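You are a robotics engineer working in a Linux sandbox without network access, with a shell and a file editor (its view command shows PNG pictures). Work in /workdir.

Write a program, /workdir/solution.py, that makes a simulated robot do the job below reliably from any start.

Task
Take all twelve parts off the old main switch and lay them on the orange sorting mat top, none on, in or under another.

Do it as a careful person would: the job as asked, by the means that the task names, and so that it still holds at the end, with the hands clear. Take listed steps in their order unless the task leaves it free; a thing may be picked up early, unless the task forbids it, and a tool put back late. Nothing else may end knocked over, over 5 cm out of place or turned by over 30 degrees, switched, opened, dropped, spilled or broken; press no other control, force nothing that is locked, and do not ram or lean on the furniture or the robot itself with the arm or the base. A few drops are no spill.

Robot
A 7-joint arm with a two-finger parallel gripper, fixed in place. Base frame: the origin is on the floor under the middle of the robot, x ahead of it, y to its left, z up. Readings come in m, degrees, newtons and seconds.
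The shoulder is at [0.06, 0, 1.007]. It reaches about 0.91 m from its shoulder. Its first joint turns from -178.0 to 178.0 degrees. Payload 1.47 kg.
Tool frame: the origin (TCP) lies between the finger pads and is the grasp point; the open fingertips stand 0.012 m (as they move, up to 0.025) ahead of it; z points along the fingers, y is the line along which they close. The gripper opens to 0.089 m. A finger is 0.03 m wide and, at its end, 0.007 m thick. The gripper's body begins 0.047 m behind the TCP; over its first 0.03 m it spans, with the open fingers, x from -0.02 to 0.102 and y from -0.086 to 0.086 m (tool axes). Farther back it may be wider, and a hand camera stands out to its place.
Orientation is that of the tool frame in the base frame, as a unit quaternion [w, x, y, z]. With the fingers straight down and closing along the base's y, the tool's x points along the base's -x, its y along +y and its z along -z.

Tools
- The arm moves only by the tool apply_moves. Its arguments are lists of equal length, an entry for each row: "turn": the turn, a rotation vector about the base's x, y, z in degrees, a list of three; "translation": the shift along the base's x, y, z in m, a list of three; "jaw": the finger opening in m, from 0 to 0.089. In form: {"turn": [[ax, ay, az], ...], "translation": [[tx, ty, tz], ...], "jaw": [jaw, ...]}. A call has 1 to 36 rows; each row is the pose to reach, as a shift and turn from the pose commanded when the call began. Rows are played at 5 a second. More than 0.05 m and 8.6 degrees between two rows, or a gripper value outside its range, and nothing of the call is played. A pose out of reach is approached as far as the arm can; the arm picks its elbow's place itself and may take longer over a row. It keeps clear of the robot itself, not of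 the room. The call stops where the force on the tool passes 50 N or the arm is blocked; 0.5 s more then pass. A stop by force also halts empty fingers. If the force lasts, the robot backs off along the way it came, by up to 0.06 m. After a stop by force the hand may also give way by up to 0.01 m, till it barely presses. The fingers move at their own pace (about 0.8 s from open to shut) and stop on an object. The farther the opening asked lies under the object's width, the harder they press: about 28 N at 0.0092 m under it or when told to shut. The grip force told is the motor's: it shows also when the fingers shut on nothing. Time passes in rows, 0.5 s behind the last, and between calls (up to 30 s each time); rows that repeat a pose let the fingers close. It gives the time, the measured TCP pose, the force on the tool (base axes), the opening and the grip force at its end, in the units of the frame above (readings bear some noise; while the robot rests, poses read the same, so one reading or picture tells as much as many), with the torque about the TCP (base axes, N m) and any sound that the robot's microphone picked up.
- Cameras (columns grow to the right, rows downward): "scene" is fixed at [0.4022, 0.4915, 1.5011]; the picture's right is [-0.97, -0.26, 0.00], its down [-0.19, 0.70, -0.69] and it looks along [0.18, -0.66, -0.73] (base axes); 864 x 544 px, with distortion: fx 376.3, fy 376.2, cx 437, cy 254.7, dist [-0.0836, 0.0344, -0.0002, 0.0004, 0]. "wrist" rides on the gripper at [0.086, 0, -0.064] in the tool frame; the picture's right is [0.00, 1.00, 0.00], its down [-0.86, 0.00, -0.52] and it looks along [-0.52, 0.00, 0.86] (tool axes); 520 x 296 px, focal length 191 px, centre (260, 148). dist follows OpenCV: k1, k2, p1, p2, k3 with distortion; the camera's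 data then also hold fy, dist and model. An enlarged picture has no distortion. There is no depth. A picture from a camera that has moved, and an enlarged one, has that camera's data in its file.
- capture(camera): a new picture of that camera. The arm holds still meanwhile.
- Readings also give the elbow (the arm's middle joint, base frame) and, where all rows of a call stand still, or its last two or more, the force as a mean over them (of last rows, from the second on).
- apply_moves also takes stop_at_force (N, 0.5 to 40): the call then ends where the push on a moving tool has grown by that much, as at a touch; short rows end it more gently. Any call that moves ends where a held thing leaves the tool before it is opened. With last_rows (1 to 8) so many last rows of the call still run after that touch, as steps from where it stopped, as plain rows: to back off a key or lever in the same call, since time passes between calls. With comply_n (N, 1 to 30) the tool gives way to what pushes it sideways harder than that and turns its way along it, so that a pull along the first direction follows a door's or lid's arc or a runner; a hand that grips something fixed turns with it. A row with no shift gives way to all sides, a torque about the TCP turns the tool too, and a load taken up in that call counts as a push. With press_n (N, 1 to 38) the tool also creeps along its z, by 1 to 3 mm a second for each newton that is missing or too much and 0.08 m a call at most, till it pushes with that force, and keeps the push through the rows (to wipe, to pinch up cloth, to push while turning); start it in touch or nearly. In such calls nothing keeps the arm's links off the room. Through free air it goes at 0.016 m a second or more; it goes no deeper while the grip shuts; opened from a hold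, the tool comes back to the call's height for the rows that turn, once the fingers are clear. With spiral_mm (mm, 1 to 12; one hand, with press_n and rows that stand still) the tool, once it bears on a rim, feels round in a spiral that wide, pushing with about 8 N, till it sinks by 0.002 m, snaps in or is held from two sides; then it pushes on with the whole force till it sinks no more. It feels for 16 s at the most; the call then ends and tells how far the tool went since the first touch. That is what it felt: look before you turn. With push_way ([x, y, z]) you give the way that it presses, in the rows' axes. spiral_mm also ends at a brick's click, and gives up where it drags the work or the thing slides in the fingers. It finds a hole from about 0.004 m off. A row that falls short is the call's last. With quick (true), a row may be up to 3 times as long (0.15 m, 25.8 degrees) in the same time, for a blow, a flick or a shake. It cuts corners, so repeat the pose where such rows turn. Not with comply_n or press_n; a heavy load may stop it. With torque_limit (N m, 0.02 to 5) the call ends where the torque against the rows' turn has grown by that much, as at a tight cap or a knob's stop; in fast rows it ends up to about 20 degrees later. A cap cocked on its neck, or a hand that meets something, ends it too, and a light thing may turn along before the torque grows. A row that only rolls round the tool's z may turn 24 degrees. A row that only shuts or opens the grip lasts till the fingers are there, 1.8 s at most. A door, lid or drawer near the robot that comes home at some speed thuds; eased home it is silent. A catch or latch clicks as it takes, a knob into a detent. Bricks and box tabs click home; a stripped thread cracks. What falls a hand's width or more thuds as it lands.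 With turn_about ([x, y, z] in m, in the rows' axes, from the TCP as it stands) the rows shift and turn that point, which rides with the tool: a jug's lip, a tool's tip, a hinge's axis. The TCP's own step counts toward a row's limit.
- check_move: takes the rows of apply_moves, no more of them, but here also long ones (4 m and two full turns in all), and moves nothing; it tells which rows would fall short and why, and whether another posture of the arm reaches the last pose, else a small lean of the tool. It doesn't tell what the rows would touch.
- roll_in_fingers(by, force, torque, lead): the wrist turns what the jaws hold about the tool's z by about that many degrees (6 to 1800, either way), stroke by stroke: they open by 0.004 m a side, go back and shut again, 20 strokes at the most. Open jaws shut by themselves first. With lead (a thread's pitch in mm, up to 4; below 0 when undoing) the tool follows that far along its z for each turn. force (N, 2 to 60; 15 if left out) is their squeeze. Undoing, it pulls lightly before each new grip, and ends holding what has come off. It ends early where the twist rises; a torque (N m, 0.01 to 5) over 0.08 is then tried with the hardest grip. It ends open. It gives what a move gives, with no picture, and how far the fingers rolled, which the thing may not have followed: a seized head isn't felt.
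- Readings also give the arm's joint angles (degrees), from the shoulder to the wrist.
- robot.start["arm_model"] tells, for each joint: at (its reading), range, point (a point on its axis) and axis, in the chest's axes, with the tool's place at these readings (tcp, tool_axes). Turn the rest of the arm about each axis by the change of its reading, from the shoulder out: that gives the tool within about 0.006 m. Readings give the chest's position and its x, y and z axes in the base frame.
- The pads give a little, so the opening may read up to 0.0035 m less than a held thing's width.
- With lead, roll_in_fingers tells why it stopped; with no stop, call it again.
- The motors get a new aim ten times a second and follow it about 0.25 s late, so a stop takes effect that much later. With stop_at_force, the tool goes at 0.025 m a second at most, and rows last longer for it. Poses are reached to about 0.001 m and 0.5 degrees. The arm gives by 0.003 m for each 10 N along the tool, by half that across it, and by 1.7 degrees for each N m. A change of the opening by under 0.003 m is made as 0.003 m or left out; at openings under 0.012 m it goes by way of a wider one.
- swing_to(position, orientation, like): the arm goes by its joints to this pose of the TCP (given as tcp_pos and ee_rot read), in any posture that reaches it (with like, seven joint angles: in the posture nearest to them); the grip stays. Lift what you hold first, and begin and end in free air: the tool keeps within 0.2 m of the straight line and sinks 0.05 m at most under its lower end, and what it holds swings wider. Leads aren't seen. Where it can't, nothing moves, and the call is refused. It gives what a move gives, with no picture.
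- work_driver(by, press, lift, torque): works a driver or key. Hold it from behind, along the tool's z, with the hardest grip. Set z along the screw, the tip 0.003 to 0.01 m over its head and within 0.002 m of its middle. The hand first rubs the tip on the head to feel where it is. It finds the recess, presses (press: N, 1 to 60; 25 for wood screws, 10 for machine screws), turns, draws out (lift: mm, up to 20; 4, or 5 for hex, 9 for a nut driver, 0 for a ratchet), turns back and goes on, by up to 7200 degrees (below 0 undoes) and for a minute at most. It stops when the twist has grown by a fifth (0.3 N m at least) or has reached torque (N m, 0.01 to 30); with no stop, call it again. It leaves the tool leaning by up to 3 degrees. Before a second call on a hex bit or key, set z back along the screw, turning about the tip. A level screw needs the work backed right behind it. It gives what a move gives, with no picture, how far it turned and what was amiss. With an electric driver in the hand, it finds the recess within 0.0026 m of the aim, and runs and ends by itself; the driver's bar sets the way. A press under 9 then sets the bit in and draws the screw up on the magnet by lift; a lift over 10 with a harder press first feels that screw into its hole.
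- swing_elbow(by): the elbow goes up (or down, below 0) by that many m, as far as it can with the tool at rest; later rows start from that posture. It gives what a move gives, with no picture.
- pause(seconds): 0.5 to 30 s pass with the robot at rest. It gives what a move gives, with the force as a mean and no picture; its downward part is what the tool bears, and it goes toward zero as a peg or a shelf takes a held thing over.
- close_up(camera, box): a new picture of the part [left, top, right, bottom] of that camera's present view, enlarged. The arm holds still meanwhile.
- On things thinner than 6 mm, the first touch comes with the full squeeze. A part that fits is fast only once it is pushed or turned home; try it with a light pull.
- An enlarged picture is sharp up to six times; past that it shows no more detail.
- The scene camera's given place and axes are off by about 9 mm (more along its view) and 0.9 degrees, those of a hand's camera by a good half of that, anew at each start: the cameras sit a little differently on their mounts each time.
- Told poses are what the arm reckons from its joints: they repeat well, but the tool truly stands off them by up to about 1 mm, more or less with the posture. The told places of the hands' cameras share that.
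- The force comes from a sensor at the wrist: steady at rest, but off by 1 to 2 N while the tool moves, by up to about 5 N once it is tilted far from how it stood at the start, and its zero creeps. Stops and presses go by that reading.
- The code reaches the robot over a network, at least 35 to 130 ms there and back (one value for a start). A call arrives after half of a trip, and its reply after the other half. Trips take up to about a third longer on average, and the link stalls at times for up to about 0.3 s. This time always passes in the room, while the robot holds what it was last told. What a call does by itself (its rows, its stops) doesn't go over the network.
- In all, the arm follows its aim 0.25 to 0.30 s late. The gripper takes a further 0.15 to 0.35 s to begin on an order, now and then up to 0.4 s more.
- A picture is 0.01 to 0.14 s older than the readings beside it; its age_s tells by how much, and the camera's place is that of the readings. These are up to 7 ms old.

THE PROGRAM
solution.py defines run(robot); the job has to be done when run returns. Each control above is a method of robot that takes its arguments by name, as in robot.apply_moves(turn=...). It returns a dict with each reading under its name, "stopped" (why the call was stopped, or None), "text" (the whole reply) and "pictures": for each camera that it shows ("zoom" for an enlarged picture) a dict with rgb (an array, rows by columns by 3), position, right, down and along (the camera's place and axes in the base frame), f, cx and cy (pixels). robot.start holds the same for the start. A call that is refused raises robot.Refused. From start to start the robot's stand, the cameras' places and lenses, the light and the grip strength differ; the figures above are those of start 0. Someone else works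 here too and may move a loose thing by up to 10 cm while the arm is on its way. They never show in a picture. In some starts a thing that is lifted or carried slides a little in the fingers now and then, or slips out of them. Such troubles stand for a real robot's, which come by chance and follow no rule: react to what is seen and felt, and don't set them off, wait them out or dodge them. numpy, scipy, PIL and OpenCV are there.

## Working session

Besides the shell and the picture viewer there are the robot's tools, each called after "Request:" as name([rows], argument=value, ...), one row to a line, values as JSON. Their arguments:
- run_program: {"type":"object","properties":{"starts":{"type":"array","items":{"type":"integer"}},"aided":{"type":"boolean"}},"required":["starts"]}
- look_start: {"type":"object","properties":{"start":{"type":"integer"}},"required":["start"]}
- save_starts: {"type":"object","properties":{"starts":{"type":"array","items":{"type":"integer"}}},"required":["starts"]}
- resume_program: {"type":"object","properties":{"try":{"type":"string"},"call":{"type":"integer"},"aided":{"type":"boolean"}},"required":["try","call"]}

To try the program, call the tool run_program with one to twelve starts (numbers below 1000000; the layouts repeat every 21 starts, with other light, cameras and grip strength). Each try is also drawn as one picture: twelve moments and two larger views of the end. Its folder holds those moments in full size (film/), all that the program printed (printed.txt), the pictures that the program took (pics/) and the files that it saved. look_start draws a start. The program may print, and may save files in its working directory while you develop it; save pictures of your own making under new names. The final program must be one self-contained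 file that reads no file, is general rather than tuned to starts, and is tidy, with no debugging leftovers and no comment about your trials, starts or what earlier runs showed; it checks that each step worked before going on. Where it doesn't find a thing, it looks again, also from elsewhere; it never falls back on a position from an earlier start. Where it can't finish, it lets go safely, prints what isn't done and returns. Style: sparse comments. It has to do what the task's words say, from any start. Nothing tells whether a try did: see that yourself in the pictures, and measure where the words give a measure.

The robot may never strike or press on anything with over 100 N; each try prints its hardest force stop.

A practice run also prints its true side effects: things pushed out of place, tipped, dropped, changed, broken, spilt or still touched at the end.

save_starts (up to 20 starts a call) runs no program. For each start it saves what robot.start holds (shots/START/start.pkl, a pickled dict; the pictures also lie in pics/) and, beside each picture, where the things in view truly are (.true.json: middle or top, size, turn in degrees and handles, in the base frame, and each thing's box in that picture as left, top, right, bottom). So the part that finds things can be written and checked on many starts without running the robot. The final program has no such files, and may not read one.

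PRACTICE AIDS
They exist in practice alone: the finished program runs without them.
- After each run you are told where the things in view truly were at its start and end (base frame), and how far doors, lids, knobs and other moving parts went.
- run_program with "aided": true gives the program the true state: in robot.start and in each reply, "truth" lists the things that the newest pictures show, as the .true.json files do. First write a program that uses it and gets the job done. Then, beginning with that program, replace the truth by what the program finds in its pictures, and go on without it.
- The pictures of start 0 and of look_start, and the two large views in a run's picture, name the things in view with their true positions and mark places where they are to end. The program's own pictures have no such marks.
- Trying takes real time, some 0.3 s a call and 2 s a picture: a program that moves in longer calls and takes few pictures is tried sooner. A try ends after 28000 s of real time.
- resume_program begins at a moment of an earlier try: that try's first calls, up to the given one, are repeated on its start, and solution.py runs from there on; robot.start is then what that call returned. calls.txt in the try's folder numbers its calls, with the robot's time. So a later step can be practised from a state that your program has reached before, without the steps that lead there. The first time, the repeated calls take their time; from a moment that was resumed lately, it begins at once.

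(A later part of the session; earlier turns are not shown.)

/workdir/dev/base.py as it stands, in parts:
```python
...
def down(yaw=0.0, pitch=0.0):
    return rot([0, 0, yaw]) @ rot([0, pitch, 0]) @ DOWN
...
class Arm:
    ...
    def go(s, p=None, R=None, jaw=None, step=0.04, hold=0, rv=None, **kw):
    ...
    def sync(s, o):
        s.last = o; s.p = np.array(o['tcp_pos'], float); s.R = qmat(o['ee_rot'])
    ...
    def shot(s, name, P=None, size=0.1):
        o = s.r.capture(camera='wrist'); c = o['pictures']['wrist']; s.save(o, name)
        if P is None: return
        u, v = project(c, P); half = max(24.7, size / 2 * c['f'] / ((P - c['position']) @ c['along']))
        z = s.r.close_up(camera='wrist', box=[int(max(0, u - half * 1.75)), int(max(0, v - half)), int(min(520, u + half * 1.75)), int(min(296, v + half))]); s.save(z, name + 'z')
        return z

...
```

```bash
cd /workdir; ls; ls dev; cat dev/p1_head.py; cat dev/p2_vision.py
```

```text
dev
m.png
m2.png
pics
runs
shots
solution.py
start0
base.py
cal1.npy
lib.py
mont.py
p1_head.py
p2_vision.py
show.py
t1.py
t2.py
t3.py
t4.py
vis0.py
"""Strips the old main switch and lays its twelve parts out on the sorting mat."""
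import itertools

import cv2
import numpy as np
from scipy import ndimage
from scipy.optimize import least_squares
from scipy.spatial.transform import Rotation

UP = np.array([0.0, 0.0, 1.0])

# The hand, in the tool frame.
CAMERA = np.array([0.086, 0.0, -0.064])
FINGER_END = 0.0255
OPEN = 0.089

# The switch, in a frame on the bench under its middle: x along the bridges, y along the strap.
RIVET_Z = 0.0457
RIVETS = np.array([[x, y, RIVET_Z] for x in (-0.027, 0.027) for y in (-0.03, 0.0, 0.03)])
SCREW_Y = 0.053
HEAD_Z = 0.068
THREAD = 0.006
PITCH = 0.001

# The screwdriver, measured from its tip, and its holder, measured from the bench.
DRIVER_CAP = 0.194
DRIVER_COLLAR = 0.107
DRIVER_GRIP = 0.168
HOLE_TOP = 0.070
HOLE_FLOOR = 0.010

MAT_SIZE = np.array([0.27, 0.32])
MAT_Z = 0.004


class Trouble(Exception):
    """A step did not work."""


# ---------------------------------------------------------------- geometry

def unit(v):
    return np.asarray(v, float) / np.linalg.norm(v)


def norm(v):
    return float(np.linalg.norm(v))


def rot(v):
    return Rotation.from_rotvec(np.asarray(v, float), degrees=True).as_matrix()


def rotvec(R):
    return Rotation.from_matrix(R).as_rotvec(degrees=True)


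def wrap(angle, period=360.0):
    return (angle + period / 2) % period - period / 2


def heading(v):
    return float(np.degrees(np.arctan2(v[1], v[0])))


def level(yaw):
    return rot([0, 0, yaw])[:, 0]


def hand(yaw, lean=0.0):
    """Fingers down with the camera towards yaw; lean tips the fingers that way too."""
    return rot([0, 0, yaw]) @ rot([0, -lean, 0]) @ np.diag([1.0, -1.0, -1.0])


def tipped(yaw, lean):
    """The turn that swings a downward axis towards yaw."""
    return rot(lean * level(yaw - 90))


class Frame:
    """A level frame."""

    def __init__(self, origin, yaw=0.0):
        self.origin, self.yaw, self.R = np.array(origin, float), float(yaw), rot([0, 0, yaw])

    def world(self, p):
        return self.origin + np.asarray(p, float) @ self.R.T

    def local(self, p):
        return (np.asarray(p, float) - self.origin) @ self.R


# ---------------------------------------------------------------- pictures

class View:
    """A wrist picture; mount is the camera's shift and turn on its bracket."""

    def __init__(self, picture, mount):
        U, _, V = np.linalg.svd(np.stack([picture[k] for k in ("right", "down", "along")], 1))
        self.picture = picture
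        self.position = picture["position"] + U @ V @ mount[:3]
        self.axes = U @ V @ rot(mount[3:])
        self.f = picture["f"]
        self.centre = np.array([picture["cx"], picture["cy"]]) - 0.5
        self.rgb = np.asarray(picture["rgb"])

    def project(self, p):
        d = (np.asarray(p, float) - self.position) @ self.axes
        return self.centre + self.f * d[..., :2] / np.maximum(d[..., 2:], 1e-3)

    def ray(self, uv):
        return unit(self.axes @ np.append((np.asarray(uv, float) - self.centre) / self.f, 1.0))

    def at_height(self, uv, z):
        d = self.ray(uv)
        return self.position + d * (z - self.position[2]) / d[2]


class Plan:
    """A view redrawn on the plane of a level frame: columns along its x, rows along its y."""

    def __init__(self, view, frame, half, step):
        self.view, self.frame, self.step = view, frame, step
        self.mid = np.round(np.asarray(half) / step).astype(int)
        x, y = np.meshgrid(*[np.arange(-m, m + 1) * step for m in self.mid])
        self.points = frame.world(np.stack([x, y, 0 * x], -1))
        uv = view.project(self.points).astype(np.float32)
        self.seen = ((uv >= 0) & (uv <= np.array(view.rgb.shape[1::-1]) - 1)).all(-1)
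        self.rgb = cv2.remap(view.rgb.astype(np.float32), uv, None, cv2.INTER_LINEAR,
                             borderMode=cv2.BORDER_REPLICATE)

    def world(self, cell):
        xy = (np.asarray(cell, float) - self.mid) * self.step
        return self.frame.world(np.concatenate([xy, 0 * xy[..., :1]], -1))

    def cell(self, p):
        return self.frame.local(p)[..., :2] / self.step + self.mid


def blur(image, sigma):
    return cv2.GaussianBlur(np.asarray(image, np.float32), (0, 0), sigma)


def tints(rgb, sigma=0.8):
    """Redness, yellowness and lightness, as logarithms."""
    r, g, b = np.moveaxis(np.log(blur(rgb, sigma) + 8), -1, 0)
    return r - g, g - b, g


def disc(radius):
    size = 2 * int(round(radius)) + 1
    return cv2.getStructuringElement(cv2.MORPH_ELLIPSE, (size, size))


def morph(mask, operation, radius):
    return cv2.morphologyEx(mask.astype(np.uint8), operation, disc(radius)) > 0


def outlines(mask, least):
    found = cv2.findContours(mask.astype(np.uint8), cv2.RETR_EXTERNAL, cv2.CHAIN_APPROX_NONE)[0]
    return sorted((c for c in found if cv2.contourArea(c) >= least), key=cv2.contourArea, reverse=True)


def middle(outline):
    m = cv2.moments(cv2.convexHull(outline))
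    return np.array([m["m10"], m["m01"]]) / m["m00"]


def sample(image, uv):
    uv = np.asarray(uv, float)
    return ndimage.map_coordinates(image, [uv[..., 1], uv[..., 0]], order=1, mode="nearest")


def peaks(score, spacing, least, most):
    rows, columns = np.nonzero((score == ndimage.maximum_filter(score, spacing)) & (score > least))
    order = np.argsort(-score[rows, columns])[:most]
    return np.stack([columns[order], rows[order]], 1)


def crossing(sightings):
    """The point nearest to the rays of (view, pixel) pairs."""
    A, b = np.zeros((3, 3)), np.zeros(3)
    for view, uv in sightings:
        d = view.ray(uv)
        across = np.eye(3) - np.outer(d, d)
        A, b = A + across, b + across @ view.position
    return np.linalg.lstsq(A, b, rcond=None)[0]


def spot_switch(view):
    """Rough frames of whatever looks like three copper bars under a grey strap."""
    depth, step, pad = 0.45, 0.002, 50
    plan = Plan(view, Frame(view.position - depth * UP), (0.5, 0.6), step)
    red = np.pad(np.where(plan.seen, tints(plan.rgb, 1.0)[0], 0), pad)
    rows, columns = plan.seen.shape
    copper = [(x, y, 0) for x in (-0.019, 0.019) for y in (-0.03, 0, 0.03)]
    grey = [(x, y, 0) for x in (-0.019, 0.019) for y in (-0.05, -0.015, 0.015, 0.05)]
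    grey += [(x, y, 0) for x in (-0.048, 0, 0.048) for y in (-0.03, 0, 0.03)]
    trials = list(itertools.product(np.geomspace(0.7, 1.4, 9), np.arange(-90, 90, 10)))
    best, which = np.zeros((rows, columns), np.float32), np.zeros((rows, columns), int)
    for k, (scale, yaw) in enumerate(trials):
        shifts = np.round(np.array(copper + grey) @ rot([0, 0, yaw]).T * scale / step).astype(int) + pad
        layers = np.array([red[v:v + rows, u:u + columns] for u, v, _ in shifts])
        score = (layers[:6].min(0) + layers[:6].mean(0)) / 2 - layers[6:].mean(0) - layers[6:].std(0)
        which[score > best] = k
        best = np.maximum(best, score)
    frames = []
    for u, v in peaks(best, 41, 0.06, 3):
        scale, yaw = trials[which[v, u]]
        point = view.position + (plan.world((u, v)) - view.position) / scale
        frames.append(Frame(point - RIVET_Z * UP, yaw))
    return frames


def find_rivets(view, guess):
    """Pixels of the bridges' silver rivets, by their number in RIVETS."""
    step = 0.0003
    plan = Plan(view, Frame(guess.world([0, 0, RIVET_Z]), guess.yaw), (0.07, 0.07), step)
    red, yellow, _ = tints(plan.rgb, 1.0)
    pale = -(red + yellow)
    y, x = np.mgrid[-15:16, -15:16] * step
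    radius, angle = np.hypot(x, y), np.degrees(np.arctan2(y, x))
    sides = []
    for direction in range(0, 360, 60):
        sector = abs(wrap(angle - direction)) <= 35
        inner, outer = sector & (radius < 0.002), sector & (radius > 0.003) & (radius < 0.0042)
        sides.append(cv2.filter2D(pale, -1, (inner / inner.sum() - outer / outer.sum()).astype(np.float32)))
    cells = peaks(np.where(plan.seen, np.min(sides, 0), 0), 25, 0.12, 14)
    if len(cells) < 5:
        return {}
    spots, model = cells @ [1, 1j], RIVETS[:, :2] @ [1, 1j] / step
    best, least = None, np.inf
    for (a, b), (i, j) in itertools.product(((0, 5), (2, 3)), itertools.permutations(range(len(spots)), 2)):
        gain = (spots[j] - spots[i]) / (model[b] - model[a])
        if 0.7 < abs(gain) < 1.4 and abs(np.angle(gain, deg=True)) < 30:
            gaps = abs((spots[i] + gain * (model - model[a]))[:, None] - spots)
            cost = np.minimum(gaps.min(1), 6).sum()
            if cost < least:
                best, least = gaps, cost
    if best is None or (best.min(1) < 6).sum() < 5:
        return {}
    return {k: view.project(plan.world(round_spot(pale, cells[best[k].argmin()], 0.0025 / step)))
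            for k in range(len(RIVETS)) if best[k].min() < 6}


def round_spot(image, centre, radius):
    """The exact centre of a bright disc, from its rim."""
    angles = np.linspace(0, 2 * np.pi, 32, endpoint=False)
    spokes = np.stack([np.cos(angles), np.sin(angles)], 1)
    radii = np.linspace(0.45, 1.6, 47) * radius
    basis = np.c_[spokes, np.ones(len(spokes))]
    for _ in range(3):
        drop = -np.gradient(sample(image, centre + spokes[:, None] * radii[:, None]), axis=1)
        weight = np.maximum(drop, 0) ** 3 + 1e-15
        rim = weight @ radii / weight.sum(1)
        fit = least_squares(lambda q: basis @ q - rim, [0, 0, radius], loss="soft_l1", f_scale=0.03 * radius)
        centre = centre + fit.x[:2]
    return centre


def fit_switch(sightings, guess):
    """The switch's frame and the camera's mount from rivets seen in several pictures."""
    def errors(q):
        rivets = Frame(q[6:9], q[9]).world(RIVETS)
        misses = [q[:3] / 0.008, q[3:6] / 0.6]
        for picture, found in sightings:
            view = View(picture, q[:6])
            misses += [(view.project(rivets[k]) - uv) / 0.6 for k, uv in found.items()]
        return np.concatenate(misses)

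    scale = [0.001] * 3 + [0.2] * 3 + [0.001] * 3 + [1]
    fit = least_squares(errors, np.r_[np.zeros(6), guess.origin, guess.yaw], x_scale=scale, loss="soft_l1",
                        f_scale=2)
    return Frame(fit.x[6:9], fit.x[9]), fit.x[:6], 0.6 * float(np.sqrt(np.mean(fit.fun[6:] ** 2)))


def find_mat(view, z):
    """The mat's frame, and whether all of it was seen; None where there is no mat."""
    step = 0.002
    plan = Plan(view, Frame([*view.position[:2], z]), (0.6, 0.75), step)
    red = np.where(plan.seen, tints(plan.rgb, 1.0)[0], 0)
    found = []
    for threshold in np.arange(0.3, 0.9, 0.04):
        for outline in outlines(morph(red > threshold, cv2.MORPH_OPEN, 4), 0.25 * MAT_SIZE.prod() / step ** 2):
            centre, size, yaw = cv2.minAreaRect(outline)
            fill = cv2.contourArea(outline) / np.prod(size)
            excess = np.sort(size) * step - MAT_SIZE - 0.01
            if fill > 0.7 and excess.max() < 0.03:
                frame = Frame(plan.world(centre), wrap(yaw + 90 * (size[0] > size[1]), 180))
                found.append((abs(excess).sum() + 0.1 * (1 - fill), frame, abs(excess).max() < 0.012))
    return min(found, key=lambda f: f[0])[1:] if found else None
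```

```bash
cd /workdir; cat dev/lib.py; cat dev/base.py; cat dev/t3.py; cat dev/show.py; ls runs; cat solution.py | tail -120
```

```text
import pickle,glob,time,os
for f in sorted(glob.glob('/workdir/dev/p[0-9]_*.py')): exec(compile(open(f).read(),f,'exec'))
def raw(R,n): return pickle.load(open(f'{R}/{n}.pkl','rb'))
def load(R,n): return list(raw(R,n)['pictures'].values())[0]
def truth(R,n): return {t['name']:t for t in raw(R,n)['truth']}
def sheet(ims,cols,out='/workdir/m.png',sc=1):
    ims=[np.clip(i if i.ndim==3 else np.dstack([i]*3),0,255).astype(np.uint8) for i in ims]
    if sc!=1: ims=[cv2.resize(i,None,fx=sc,fy=sc,interpolation=cv2.INTER_AREA if sc<1 else cv2.INTER_CUBIC) for i in ims]
    h=max(i.shape[0] for i in ims);w=max(i.shape[1] for i in ims)
    W=np.zeros((h*((len(ims)+cols-1)//cols),w*cols,3),np.uint8)
    for k,i in enumerate(ims): W[h*(k//cols):h*(k//cols)+i.shape[0],w*(k%cols):w*(k%cols)+i.shape[1]]=i
    cv2.imwrite(out,W[...,::-1])
np.set_printoptions(precision=4,suppress=True,linewidth=200)
import numpy as np, cv2, pickle
from scipy.spatial.transform import Rotation as Rot

DOWN = np.diag([1.0, -1.0, -1.0])
def rot(v): return Rot.from_rotvec(v, degrees=True).as_matrix()
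def down(yaw=0.0, pitch=0.0):
    return rot([0, 0, yaw]) @ rot([0, pitch, 0]) @ DOWN
def qmat(q):
    return Rot.from_quat([q[1], q[2], q[3], q[0]]).as_matrix()

class Arm:
    def __init__(s, robot):
        s.r = robot; s.sync(robot.start)
        s.jaw = min(0.089, robot.start['gripper_width']); s.n = 0
        if robot.start['grasp_force'] > 3: s.jaw = 0.0
    def go(s, p=None, R=None, jaw=None, step=0.04, hold=0, rv=None, **kw):
        p = s.p if p is None else np.array(p, float); R = s.R if R is None else R
        if jaw is not None: s.jaw = jaw
        d = p - s.p
        if rv is None: rv = Rot.from_matrix(R @ s.R.T).as_rotvec(degrees=True)
        rv = np.array(rv, float)
        n = int(max(1, np.ceil(np.linalg.norm(d) / step), np.ceil(np.linalg.norm(rv) / 8)))
        n = min(n, 36 - hold)
        fr = [min(1, (i + 1) / n) for i in range(n + hold)]
        o = s.r.apply_moves(turn=[(rv * f).tolist() for f in fr], translation=[(d * f).tolist() for f in fr], jaw=[s.jaw] * len(fr), **kw)
        s.sync(o)
        print('go', np.round(p, 4), '->', o['tcp_pos'], o['ee_rot'], 'F', o['contact_force'], 'w', o['gripper_width'], o['grasp_force'], 'stop', o['stopped'], 't', o['t'], o['joint angles'])
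        return o
    def sync(s, o):
        s.last = o; s.p = np.array(o['tcp_pos'], float); s.R = qmat(o['ee_rot'])
    def save(s, o, name):
        pickle.dump(o, open(name + '.pkl', 'wb'))
    def unwind(s):
        j = s.last['joint angles'][6]
        s.go([s.p[0], s.p[1], 1.08], rv=[0, 0, 180 * np.sign(j)])
    def shot(s, name, P=None, size=0.1):
        o = s.r.capture(camera='wrist'); c = o['pictures']['wrist']; s.save(o, name)
        if P is None: return
        u, v = project(c, P); half = max(24.7, size / 2 * c['f'] / ((P - c['position']) @ c['along']))
        z = s.r.close_up(camera='wrist', box=[int(max(0, u - half * 1.75)), int(max(0, v - half)), int(min(520, u + half * 1.75)), int(min(296, v + half))]); s.save(z, name + 'z')
        return z

def project(c, P):
    d = np.asarray(P, float) - c['position']
    z = d @ c['along']
    return np.stack([c['cx'] + c['f'] * (d @ c['right']) / z, c['cy'] + c['f'] * (d @ c['down']) / z], -1)
from lib import *
for R in sorted(glob.glob('runs/008_*')):
    T=truth(R,'s0'); S=np.array(T['steel strap']['centre'])-[0,0,0.06]
    t=time.time(); fs=spot_switch(View(load(R,'survey'),np.zeros(6))); t1=time.time()-t
    g=fs[0]; mount=np.zeros(6); sg=[]; n=[]
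    for i in range(5):
        p=load(R,f's{i}z'); r=find_rivets(View(p,mount),g); n.append(len(r))
        if r: sg.append((p,r)); g,mount,e=fit_switch(sg,g)
    m0=find_mat(View(load(R,'survey'),mount),g.origin[2]+MAT_Z); m=find_mat(View(load(R,'mat'),mount),g.origin[2]+MAT_Z)
    M=S+[-0.015,-0.285,0.004]
    print(R[9:],len(fs),((fs[0].origin-S)*1e3).round(),fs[0].yaw,n,((g.origin-S)*1e3).round(1),round(g.yaw,2),(mount[:3]*1e3).round(1),mount[3:].round(2),round(e,2),'%.1fs'%t1,m0[1],((m[0].origin-M)*1e3).round(),round(m[0].yaw,1),m[1])
am=pickle.load(open('shots/0/start.pkl','rb'))['arm_model']; P=np.array(am['point'])
print(norm(P[3]-P[1]),norm(P[5]-P[3]),(np.array(am['tcp'])-P[5])@np.array(am['tool_axes']).T)
import sys,pickle,numpy as np
from PIL import Image
out=sys.argv[1]; cols=int(sys.argv[2]); sc=float(sys.argv[3]); R=sys.argv[4]
ims=[Image.fromarray(np.asarray(list(pickle.load(open(f'{R}/{n}.pkl','rb'))['pictures'].values())[0]['rgb'])) for n in sys.argv[5:]]
ims=[i.resize((int(i.width*sc),int(i.height*sc)),Image.LANCZOS) for i in ims]
w=max(i.width for i in ims);h=max(i.height for i in ims)
W=Image.new('RGB',(w*cols,h*((len(ims)+cols-1)//cols)))
for k,i in enumerate(ims): W.paste(i,(w*(k%cols),h*(k//cols)))
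W.save(out)
003_start1
004_start1
005_start1
006_start1
007_start1
008_start0
008_start10
008_start11
008_start12
008_start2
008_start3
008_start4
008_start5
008_start6
008_start7
008_start8
008_start9
009_start1
import numpy as np, cv2, pickle
from scipy.spatial.transform import Rotation as Rot

DOWN = np.diag([1.0, -1.0, -1.0])
def rot(v): return Rot.from_rotvec(v, degrees=True).as_matrix()
def down(yaw=0.0, pitch=0.0):
    return rot([0, 0, yaw]) @ rot([0, pitch, 0]) @ DOWN
def qmat(q):
    return Rot.from_quat([q[1], q[2], q[3], q[0]]).as_matrix()

class Arm:
    def __init__(s, robot):
        s.r = robot; s.sync(robot.start)
        s.jaw = min(0.089, robot.start['gripper_width']); s.n = 0
        if robot.start['grasp_force'] > 3: s.jaw = 0.0
    def go(s, p=None, R=None, jaw=None, step=0.04, hold=0, rv=None, **kw):
        p = s.p if p is None else np.array(p, float); R = s.R if R is None else R
        if jaw is not None: s.jaw = jaw
        d = p - s.p
        if rv is None: rv = Rot.from_matrix(R @ s.R.T).as_rotvec(degrees=True)
        rv = np.array(rv, float)
        n = int(max(1, np.ceil(np.linalg.norm(d) / step), np.ceil(np.linalg.norm(rv) / 8)))
        n = min(n, 36 - hold)
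        fr = [min(1, (i + 1) / n) for i in range(n + hold)]
        o = s.r.apply_moves(turn=[(rv * f).tolist() for f in fr], translation=[(d * f).tolist() for f in fr], jaw=[s.jaw] * len(fr), **kw)
        s.sync(o)
        print('go', np.round(p, 4), '->', o['tcp_pos'], o['ee_rot'], 'F', o['contact_force'], 'w', o['gripper_width'], o['grasp_force'], 'stop', o['stopped'], 't', o['t'], o['joint angles'])
        return o
    def sync(s, o):
        s.last = o; s.p = np.array(o['tcp_pos'], float); s.R = qmat(o['ee_rot'])
    def save(s, o, name):
        pickle.dump(o, open(name + '.pkl', 'wb'))
    def unwind(s):
        j = s.last['joint angles'][6]
        s.go([s.p[0], s.p[1], 1.08], rv=[0, 0, 180 * np.sign(j)])
    def shot(s, name, P=None, size=0.1):
        o = s.r.capture(camera='wrist'); c = o['pictures']['wrist']; s.save(o, name)
        if P is None: return
        u, v = project(c, P); half = max(24.7, size / 2 * c['f'] / ((P - c['position']) @ c['along']))
        z = s.r.close_up(camera='wrist', box=[int(max(0, u - half * 1.75)), int(max(0, v - half)), int(min(520, u + half * 1.75)), int(min(296, v + half))]); s.save(z, name + 'z')
        return z

def project(c, P):
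    d = np.asarray(P, float) - c['position']
    z = d @ c['along']
    return np.stack([c['cx'] + c['f'] * (d @ c['right']) / z, c['cy'] + c['f'] * (d @ c['down']) / z], -1)
import sys
def run(robot):
    sys.stdout = open('log.txt', 'w', buffering=1)
    a = Arm(robot)
    def tr(z): print([(t['name'][-6:], t['centre'], t['yaw'], t['tilt'], t['foot_top_z']) for t in z['truth'] if 'screw' in t['name']])
    def home():
        a.go(a.p + [0, 0, 0.015]); a.go(rv=[0, 0, a.last['joint angles'][6]]); a.go(R=down())
    home()
    a.go([0.63,-0.28,1.02],down()); a.shot('g3', a.p - [0, 0, 0.16], 0.06)
    c = pickle.load(open('g3z.pkl','rb'))['pictures']['zoom']
    g = cv2.GaussianBlur(np.asarray(c['rgb'])[...,1].astype(np.float32),(0,0),1)
    rows = np.nonzero((g[:, 230:280] < 0.8*np.median(g)).sum(1) > 2)[0]
    dx = -((rows[0]-c['cy'])/c['f'] - (95-356.4)/1155.3) * 0.262
    print('dx', dx)
    a.go([0.6296-dx,0.13,1.02],down(),hold=2)
    a.go([0.6296-dx,0.13,1.0],down(),hold=2)
    a.go([0.6296-dx,0.13,0.985],down(),step=0.004,stop_at_force=4)
    for k in range(1,9):
        o=a.go([0.6296-dx-0.003*k,0.13,0.985],down(),hold=2); print(o['torque']); tr(robot.capture(camera='wrist'))
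    a.go([0.6316,0.13,0.985],down(),step=0.004); a.go([0.6296,0.13,0.985],down())
    a.go([0.6296,0.13,0.93],down(),step=0.005,stop_at_force=5)
    a.go(jaw=0.05); tr(a.shot('g6', a.p - [0, 0, 0.1], 0.1))
    a.go([0.6296,0.13,1.02],down()); a.go([0.6296,-0.103,1.02],down(),jaw=0.02)
    a.go([0.6296,-0.103,0.86],down(),hold=2); a.go([0.6296,-0.103,0.8155+0.0255],down(),step=0.005,hold=2); a.shot('r0', a.p-[0,0,0.025],0.05)
    for i in range(4):
        o = robot.roll_in_fingers(by=-1800, lead=-1); a.sync(o); print(o['text']); tr(a.shot('r%d'%(i+1), a.p-[0,0,0.025],0.05))
        if o['stopped']: break
```

View /workdir/start0/pics/000_scene.png

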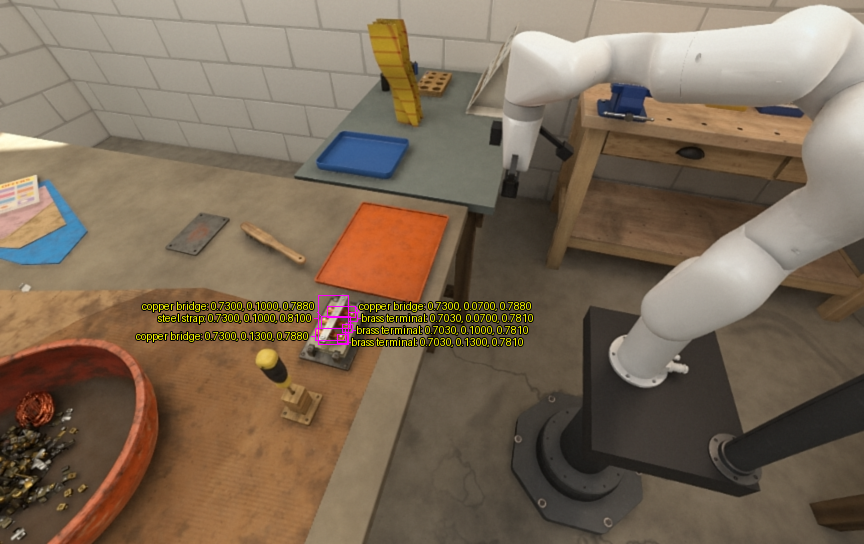

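```bash
cd /workdir; python3 dev/show.py m.png 3 1 runs/008_start4 survey s0z s1z s2z s3z s4z d0z d1z d2z mat matz; tail -5 runs/009_start1/calls.txt; tail -12 runs/009_start1/log.txt | cut -c1-400
```

```text
130 275.1 s capture
131 275.2 s close_up
132 319.1 s roll_in_fingers
133 319.2 s capture
134 319.3 s close_up
contact_force: [0.2, -0.1, -0.5]
torque: [0.0, 0.03, -0.01]
gripper_width: 0.0109
grasp_force: 26.3
joint angles: [-41.8, 33.1, 37.6, 99.1, -23.9, 55.5, -175.3]
elbow: [0.2271, -0.1058, 1.2299]
chest position: [0.0001, -0.0001, 1.007]
chest axes: [[1.0, 0.0, 0.0], [0.0, 1.0, 0.0], [0.0, 0.0, 1.0]]
fingers rolled: -540.0
strokes: 4
stopped: it has come off its thread and is still held
[(' screw', [0.63, 0.003, 0.808], -90.0, 0, [0.798, 0.818]), (' screw', [0.63, -0.103, 0.82], 46.0, 1, [0.81, 0.83]), ('driver', [0.628, 0.124, 0.862], -46.0, 88, [0.759, 0.965])]
```

View /workdir/m.png

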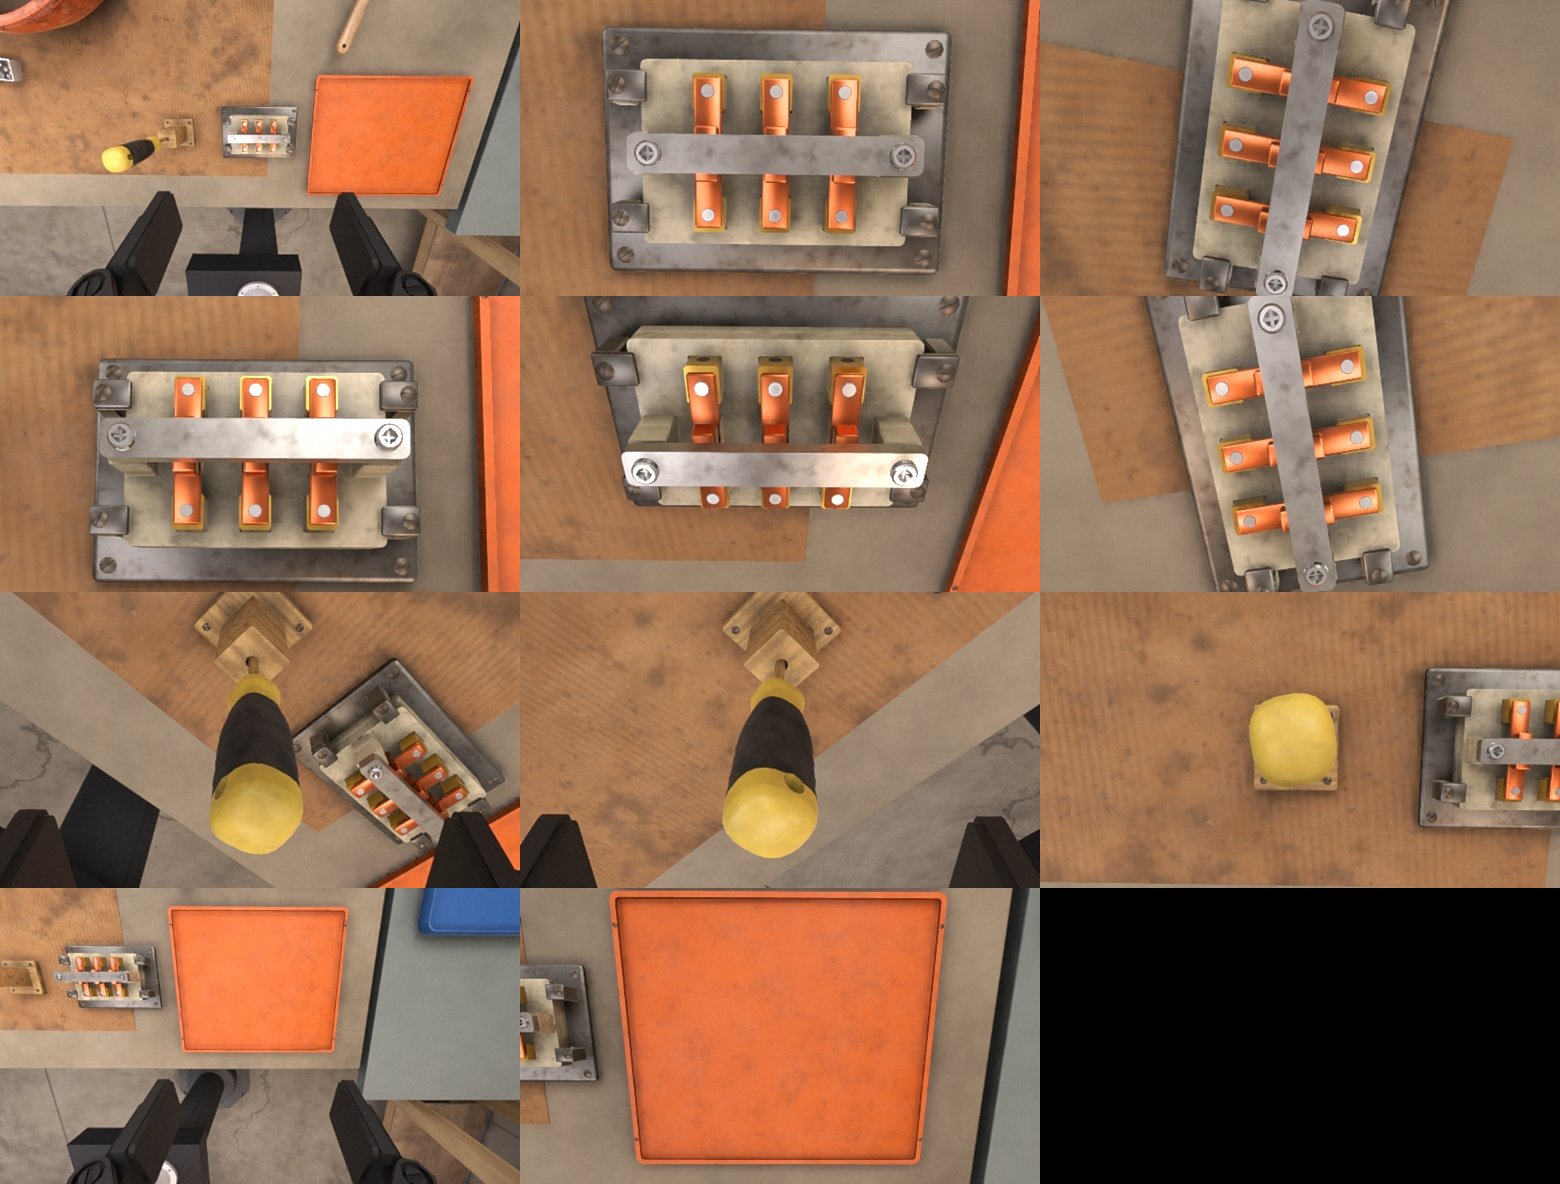

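```bash
cd /workdir; cp dev/base.py solution.py; cat >> solution.py <<'EOF'
import sys
def run(robot):
    sys.stdout = open('log.txt', 'w', buffering=1)
    a = Arm(robot)
    def tr(z): print([(t['name'][-6:], t['centre'], t['yaw'], t['tilt'], t['foot_top_z']) for t in z['truth'] if 'screw' in t['name']])
    def home():
        a.go(a.p + [0, 0, 0.03], step=0.01); a.go(rv=[0, 0, a.last['joint angles'][6]]); a.go(R=down())
    home()
    a.go([0.60,-0.25,0.87],down(0,-40))
    a.go([0.60,-0.25,0.80],down(0,-40))
    a.go([0.60,-0.25,0.78],down(0,-40),step=0.004,stop_at_force=2); tr(a.shot('p0', a.p+a.R[:,2]*0.03,0.08))
    a.go(jaw=0.02); tr(a.shot('p1', a.p+a.R[:,2]*0.03,0.08))
    a.go([0.60,-0.25,0.87],down(0,-40)); tr(a.shot('p2', [0.62,-0.25,0.755],0.08))
    a.go([0.6296,0.003,0.87],down(),hold=2); a.go([0.6296,0.003,0.8147+0.0255],down(),step=0.005,hold=2); a.shot('r0', a.p-[0,0,0.025],0.05)
    for i in range(3):
        o = robot.roll_in_fingers(by=-720, lead=-1, force=[15,40,60][i], **([{}, {}, dict(torque=1.0)][i])); a.sync(o); print(o['text']); tr(a.shot('r%d'%(i+1), a.p-[0,0,0.025],0.05))
        if o['stopped'] and 'come off' in o['stopped']: break
        a.go([0.6296,0.003,0.8147+0.0255],jaw=0.02)
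EOF
```

```text
(no output)
```

Request:
resume_program(try="009_start1", call=134, aided=true)

```text
start 1: the program ran to its end; ended at 414 s after 30 calls; force stops 0; side effects: none; picture: runs/010_start1/film.png
truly, at the start (base frame, m): orange sorting mat top top [0.615, -0.335, 0.754], turned -90.0 degrees; steel strap middle [0.63, -0.05, 0.81], turned -90.0 degrees; brass terminal middle [0.603, -0.02, 0.781], turned -90.0 degrees; brass terminal middle [0.603, -0.05, 0.781], turned -90.0 degrees; brass terminal middle [0.603, -0.08, 0.781], turned -90.0 degrees; brass terminal middle [0.657, -0.02, 0.781], turned -90.0 degrees; brass terminal middle [0.657, -0.05, 0.781], turned -90.0 degrees; brass terminal middle [0.657, -0.08, 0.781], turned -90.0 degrees; copper bridge middle [0.63, -0.02, 0.788], turned -90.0 degrees; copper bridge middle [0.63, -0.05, 0.788], turned -90.0 degrees; copper bridge middle [0.63, -0.08, 0.788], turned -90.0 degrees; strap screw middle [0.63, 0.003, 0.808], turned -90.0 degrees; strap screw middle [0.63, -0.103, 0.808], turned -90.0 degrees; yellow cross screwdriver middle [0.633, 0.126, 0.862], turned -109.0 degrees; casing middle [0.762, 0.49, 0.759], turned -95.0 degrees
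truly, at the end (base frame, m): orange sorting mat top top [0.615, -0.335, 0.754], turned -90.0 degrees; steel strap middle [0.63, -0.05, 0.81], turned -90.0 degrees; brass terminal middle [0.603, -0.02, 0.781], turned -90.0 degrees; brass terminal middle [0.603, -0.05, 0.781], turned -90.0 degrees; brass terminal middle [0.603, -0.08, 0.781], turned -90.0 degrees; brass terminal middle [0.657, -0.02, 0.781], turned -90.0 degrees; brass terminal middle [0.657, -0.05, 0.781], turned -90.0 degrees; brass terminal middle [0.657, -0.08, 0.781], turned -90.0 degrees; copper bridge middle [0.63, -0.02, 0.788], turned -90.0 degrees; copper bridge middle [0.63, -0.05, 0.788], turned -90.0 degrees; copper bridge middle [0.63, -0.08, 0.788], turned -90.0 degrees; strap screw middle [0.63, 0.003, 0.814], turned -104.0 degrees; strap screw middle [0.63, -0.103, 0.81], turned 46.0 degrees; yellow cross screwdriver middle [0.629, 0.129, 0.862], turned -72.0 degrees; wire brush middle [0.92, -0.25, 0.77], turned -20.0 degrees
```

```bash
cd /workdir; grep -v -E '^(chest|elbow|ee_rot|t:)' runs/010_start1/log.txt | cut -c1-260; python3 dev/show.py m.png 3 1 runs/010_start1 p0z p1z p2z r0z r1z r2z
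```

```text
go [ 0.6312 -0.1034  0.8748] -> [0.6313, -0.1037, 0.875] [0.003, 1.0, 0.001, -0.001] F [0.1, -0.2, -0.3] w 0.0 19.3 stop None t 217.2 [-6.3, 26.3, -4.5, 97.4, 1.9, 56.4, -11.5]
go [ 0.6313 -0.1037  0.875 ] -> [0.6313, -0.1038, 0.8748] [0.003, 0.995, -0.099, -0.001] F [0.3, 0.0, 0.0] w 0.0 18.5 stop None t 218.2 [-4.8, 26.4, -6.3, 97.3, 3.0, 56.6, -0.8]
go [ 0.6313 -0.1038  0.8748] -> [0.6312, -0.1033, 0.8746] [-0.002, 1.0, 0.001, 0.0] F [-0.1, -0.4, 0.1] w 0.0 18.3 stop None t 219.2 [-6.7, 26.3, -4.3, 97.4, 2.5, 56.4, -11.9]
go [ 0.6  -0.25  0.87] -> [0.5993, -0.2501, 0.8696] [0.002, 0.94, -0.003, 0.341] F [0.2, 0.1, -0.3] w 0.0 18.4 stop None t 221.3 [-48.6, 19.4, 26.6, 122.5, 65.9, 8.3, -89.0]
go [ 0.6  -0.25  0.8 ] -> [0.6009, -0.2498, 0.8001] [0.001, 0.94, 0.002, 0.342] F [0.5, 0.0, -0.4] w 0.0 18.2 stop None t 222.5 [-55.8, 33.2, 36.8, 116.4, 86.1, -0.4, -116.5]
go [ 0.6  -0.25  0.78] -> [0.6, -0.25, 0.7825] [-0.002, 0.939, 0.001, 0.344] F [0.2, 0.1, 0.1] w 0.0 18.8 stop stopped in row 6: the force on the tool changed by as much as was asked; the commanded pose now lies on the row's line, as far along as the tool got 
[(' screw', [0.63, 0.003, 0.808], -90.0, 0, [0.798, 0.818]), (' screw', [0.63, -0.103, 0.81], 46.0, 0, [0.8, 0.82]), ('driver', [0.628, 0.125, 0.862], -50.0, 87, [0.759, 0.966])]
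go [ 0.6    -0.25    0.7825] -> [0.6004, -0.2494, 0.783] [-0.001, 0.939, 0.001, 0.345] F [0.2, 1.4, 1.3] w 0.0195 0.0 stop None t 226.1 [-56.5, 36.6, 37.5, 113.7, 95.1, -1.1, -127.3]
[(' screw', [0.63, 0.003, 0.808], -90.0, 0, [0.798, 0.818]), (' screw', [0.63, -0.103, 0.81], 46.0, 0, [0.8, 0.82]), ('driver', [0.628, 0.125, 0.862], -50.0, 87, [0.759, 0.966])]
go [ 0.6  -0.25  0.87] -> [0.599, -0.251, 0.8687] [-0.002, 0.94, -0.002, 0.34] F [0.0, 0.4, -0.1] w 0.02 0.2 stop None t 227.7 [-49.5, 19.6, 27.2, 122.4, 64.8, 8.8, -88.3]
[(' screw', [0.63, 0.003, 0.808], -90.0, 0, [0.798, 0.818]), (' screw', [0.63, -0.103, 0.81], 46.0, 0, [0.8, 0.82]), ('driver', [0.628, 0.125, 0.862], -50.0, 87, [0.759, 0.966])]
go [0.6296 0.003  0.87  ] -> [0.6296, 0.0026, 0.8705] [0.003, 1.0, 0.0, 0.002] F [0.3, -0.3, -0.3] w 0.02 0.1 stop None t 230.3 [1.5, 24.4, -1.3, 101.0, 0.3, 54.4, 0.2]
go [0.6296 0.003  0.8402] -> [0.6301, 0.0035, 0.8399] [0.001, 1.0, 0.0, -0.002] F [0.5, 0.1, -0.2] w 0.02 0.1 stop None t 232.8 [1.4, 27.2, -1.2, 102.0, 0.5, 51.0, 0.1]
tcp_pos: [0.6298, 0.0028, 0.8417]
contact_force: [0.1, -0.3, 0.0]
mean force: [0.1, -0.25, 0.05]
torque: [0.03, 0.01, 0.0]
gripper_width: 0.0176
grasp_force: 0.1
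joint angles: [-27.3, 30.9, 32.2, 101.6, -20.3, 53.3, -166.3]
fingers rolled: -720.0
strokes: 5
[(' screw', [0.63, 0.003, 0.81], -94.0, 0, [0.8, 0.82]), (' screw', [0.63, -0.103, 0.81], 46.0, 0, [0.8, 0.82]), ('driver', [0.629, 0.129, 0.862], -72.0, 85, [0.759, 0.966])]
go [0.6296 0.003  0.8402] -> [0.6297, 0.0029, 0.8407] [0.0, 0.001, 1.0, -0.003] F [0.3, -0.4, -0.2] w 0.0208 0.0 stop None t 285.3 [-27.3, 31.0, 32.2, 101.7, -20.4, 53.2, -166.3]
tcp_pos: [0.6293, 0.003, 0.8434]
contact_force: [0.2, -0.3, -0.3]
mean force: [0.32, -0.43, -0.42]
torque: [0.04, 0.04, 0.0]
gripper_width: 0.0176
grasp_force: 0.0
joint angles: [-26.8, 30.4, 31.6, 101.9, -19.6, 53.0, -166.9]
fingers rolled: -720.0
strokes: 5
[(' screw', [0.63, 0.003, 0.812], -93.0, 0, [0.802, 0.822]), (' screw', [0.63, -0.103, 0.81], 46.0, 0, [0.8, 0.82]), ('driver', [0.629, 0.129, 0.862], -72.0, 85, [0.759, 0.966])]
go [0.6296 0.003  0.8402] -> [0.6292, 0.0029, 0.8404] [0.001, 0.0, 1.0, -0.002] F [0.3, -0.1, -0.1] w 0.0208 0.2 stop None t 349.5 [-26.7, 30.7, 31.4, 102.0, -19.8, 52.7, -166.7]
tcp_pos: [0.6295, 0.0028, 0.842]
contact_force: [0.4, -0.1, -0.1]
mean force: [0.34, -0.1, -0.24]
torque: [0.0, 0.06, 0.01]
gripper_width: 0.0176
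grasp_force: 0.1
joint angles: [-29.0, 30.9, 33.8, 102.4, -20.9, 52.4, -166.3]
fingers rolled: -720.0
strokes: 5
[(' screw', [0.63, 0.003, 0.814], -104.0, 0, [0.804, 0.824]), (' screw', [0.63, -0.103, 0.81], 46.0, 0, [0.8, 0.82]), ('driver', [0.629, 0.129, 0.862], -72.0, 85, [0.759, 0.966])]
go [0.6296 0.003  0.8402] -> [0.6299, 0.0028, 0.8399] [0.005, -0.001, 1.0, 0.003] F [0.6, -0.2, -0.3] w 0.0203 0.0 stop None t 414.3 [-28.9, 31.1, 33.7, 102.4, -21.0, 52.2, -166.2]
```

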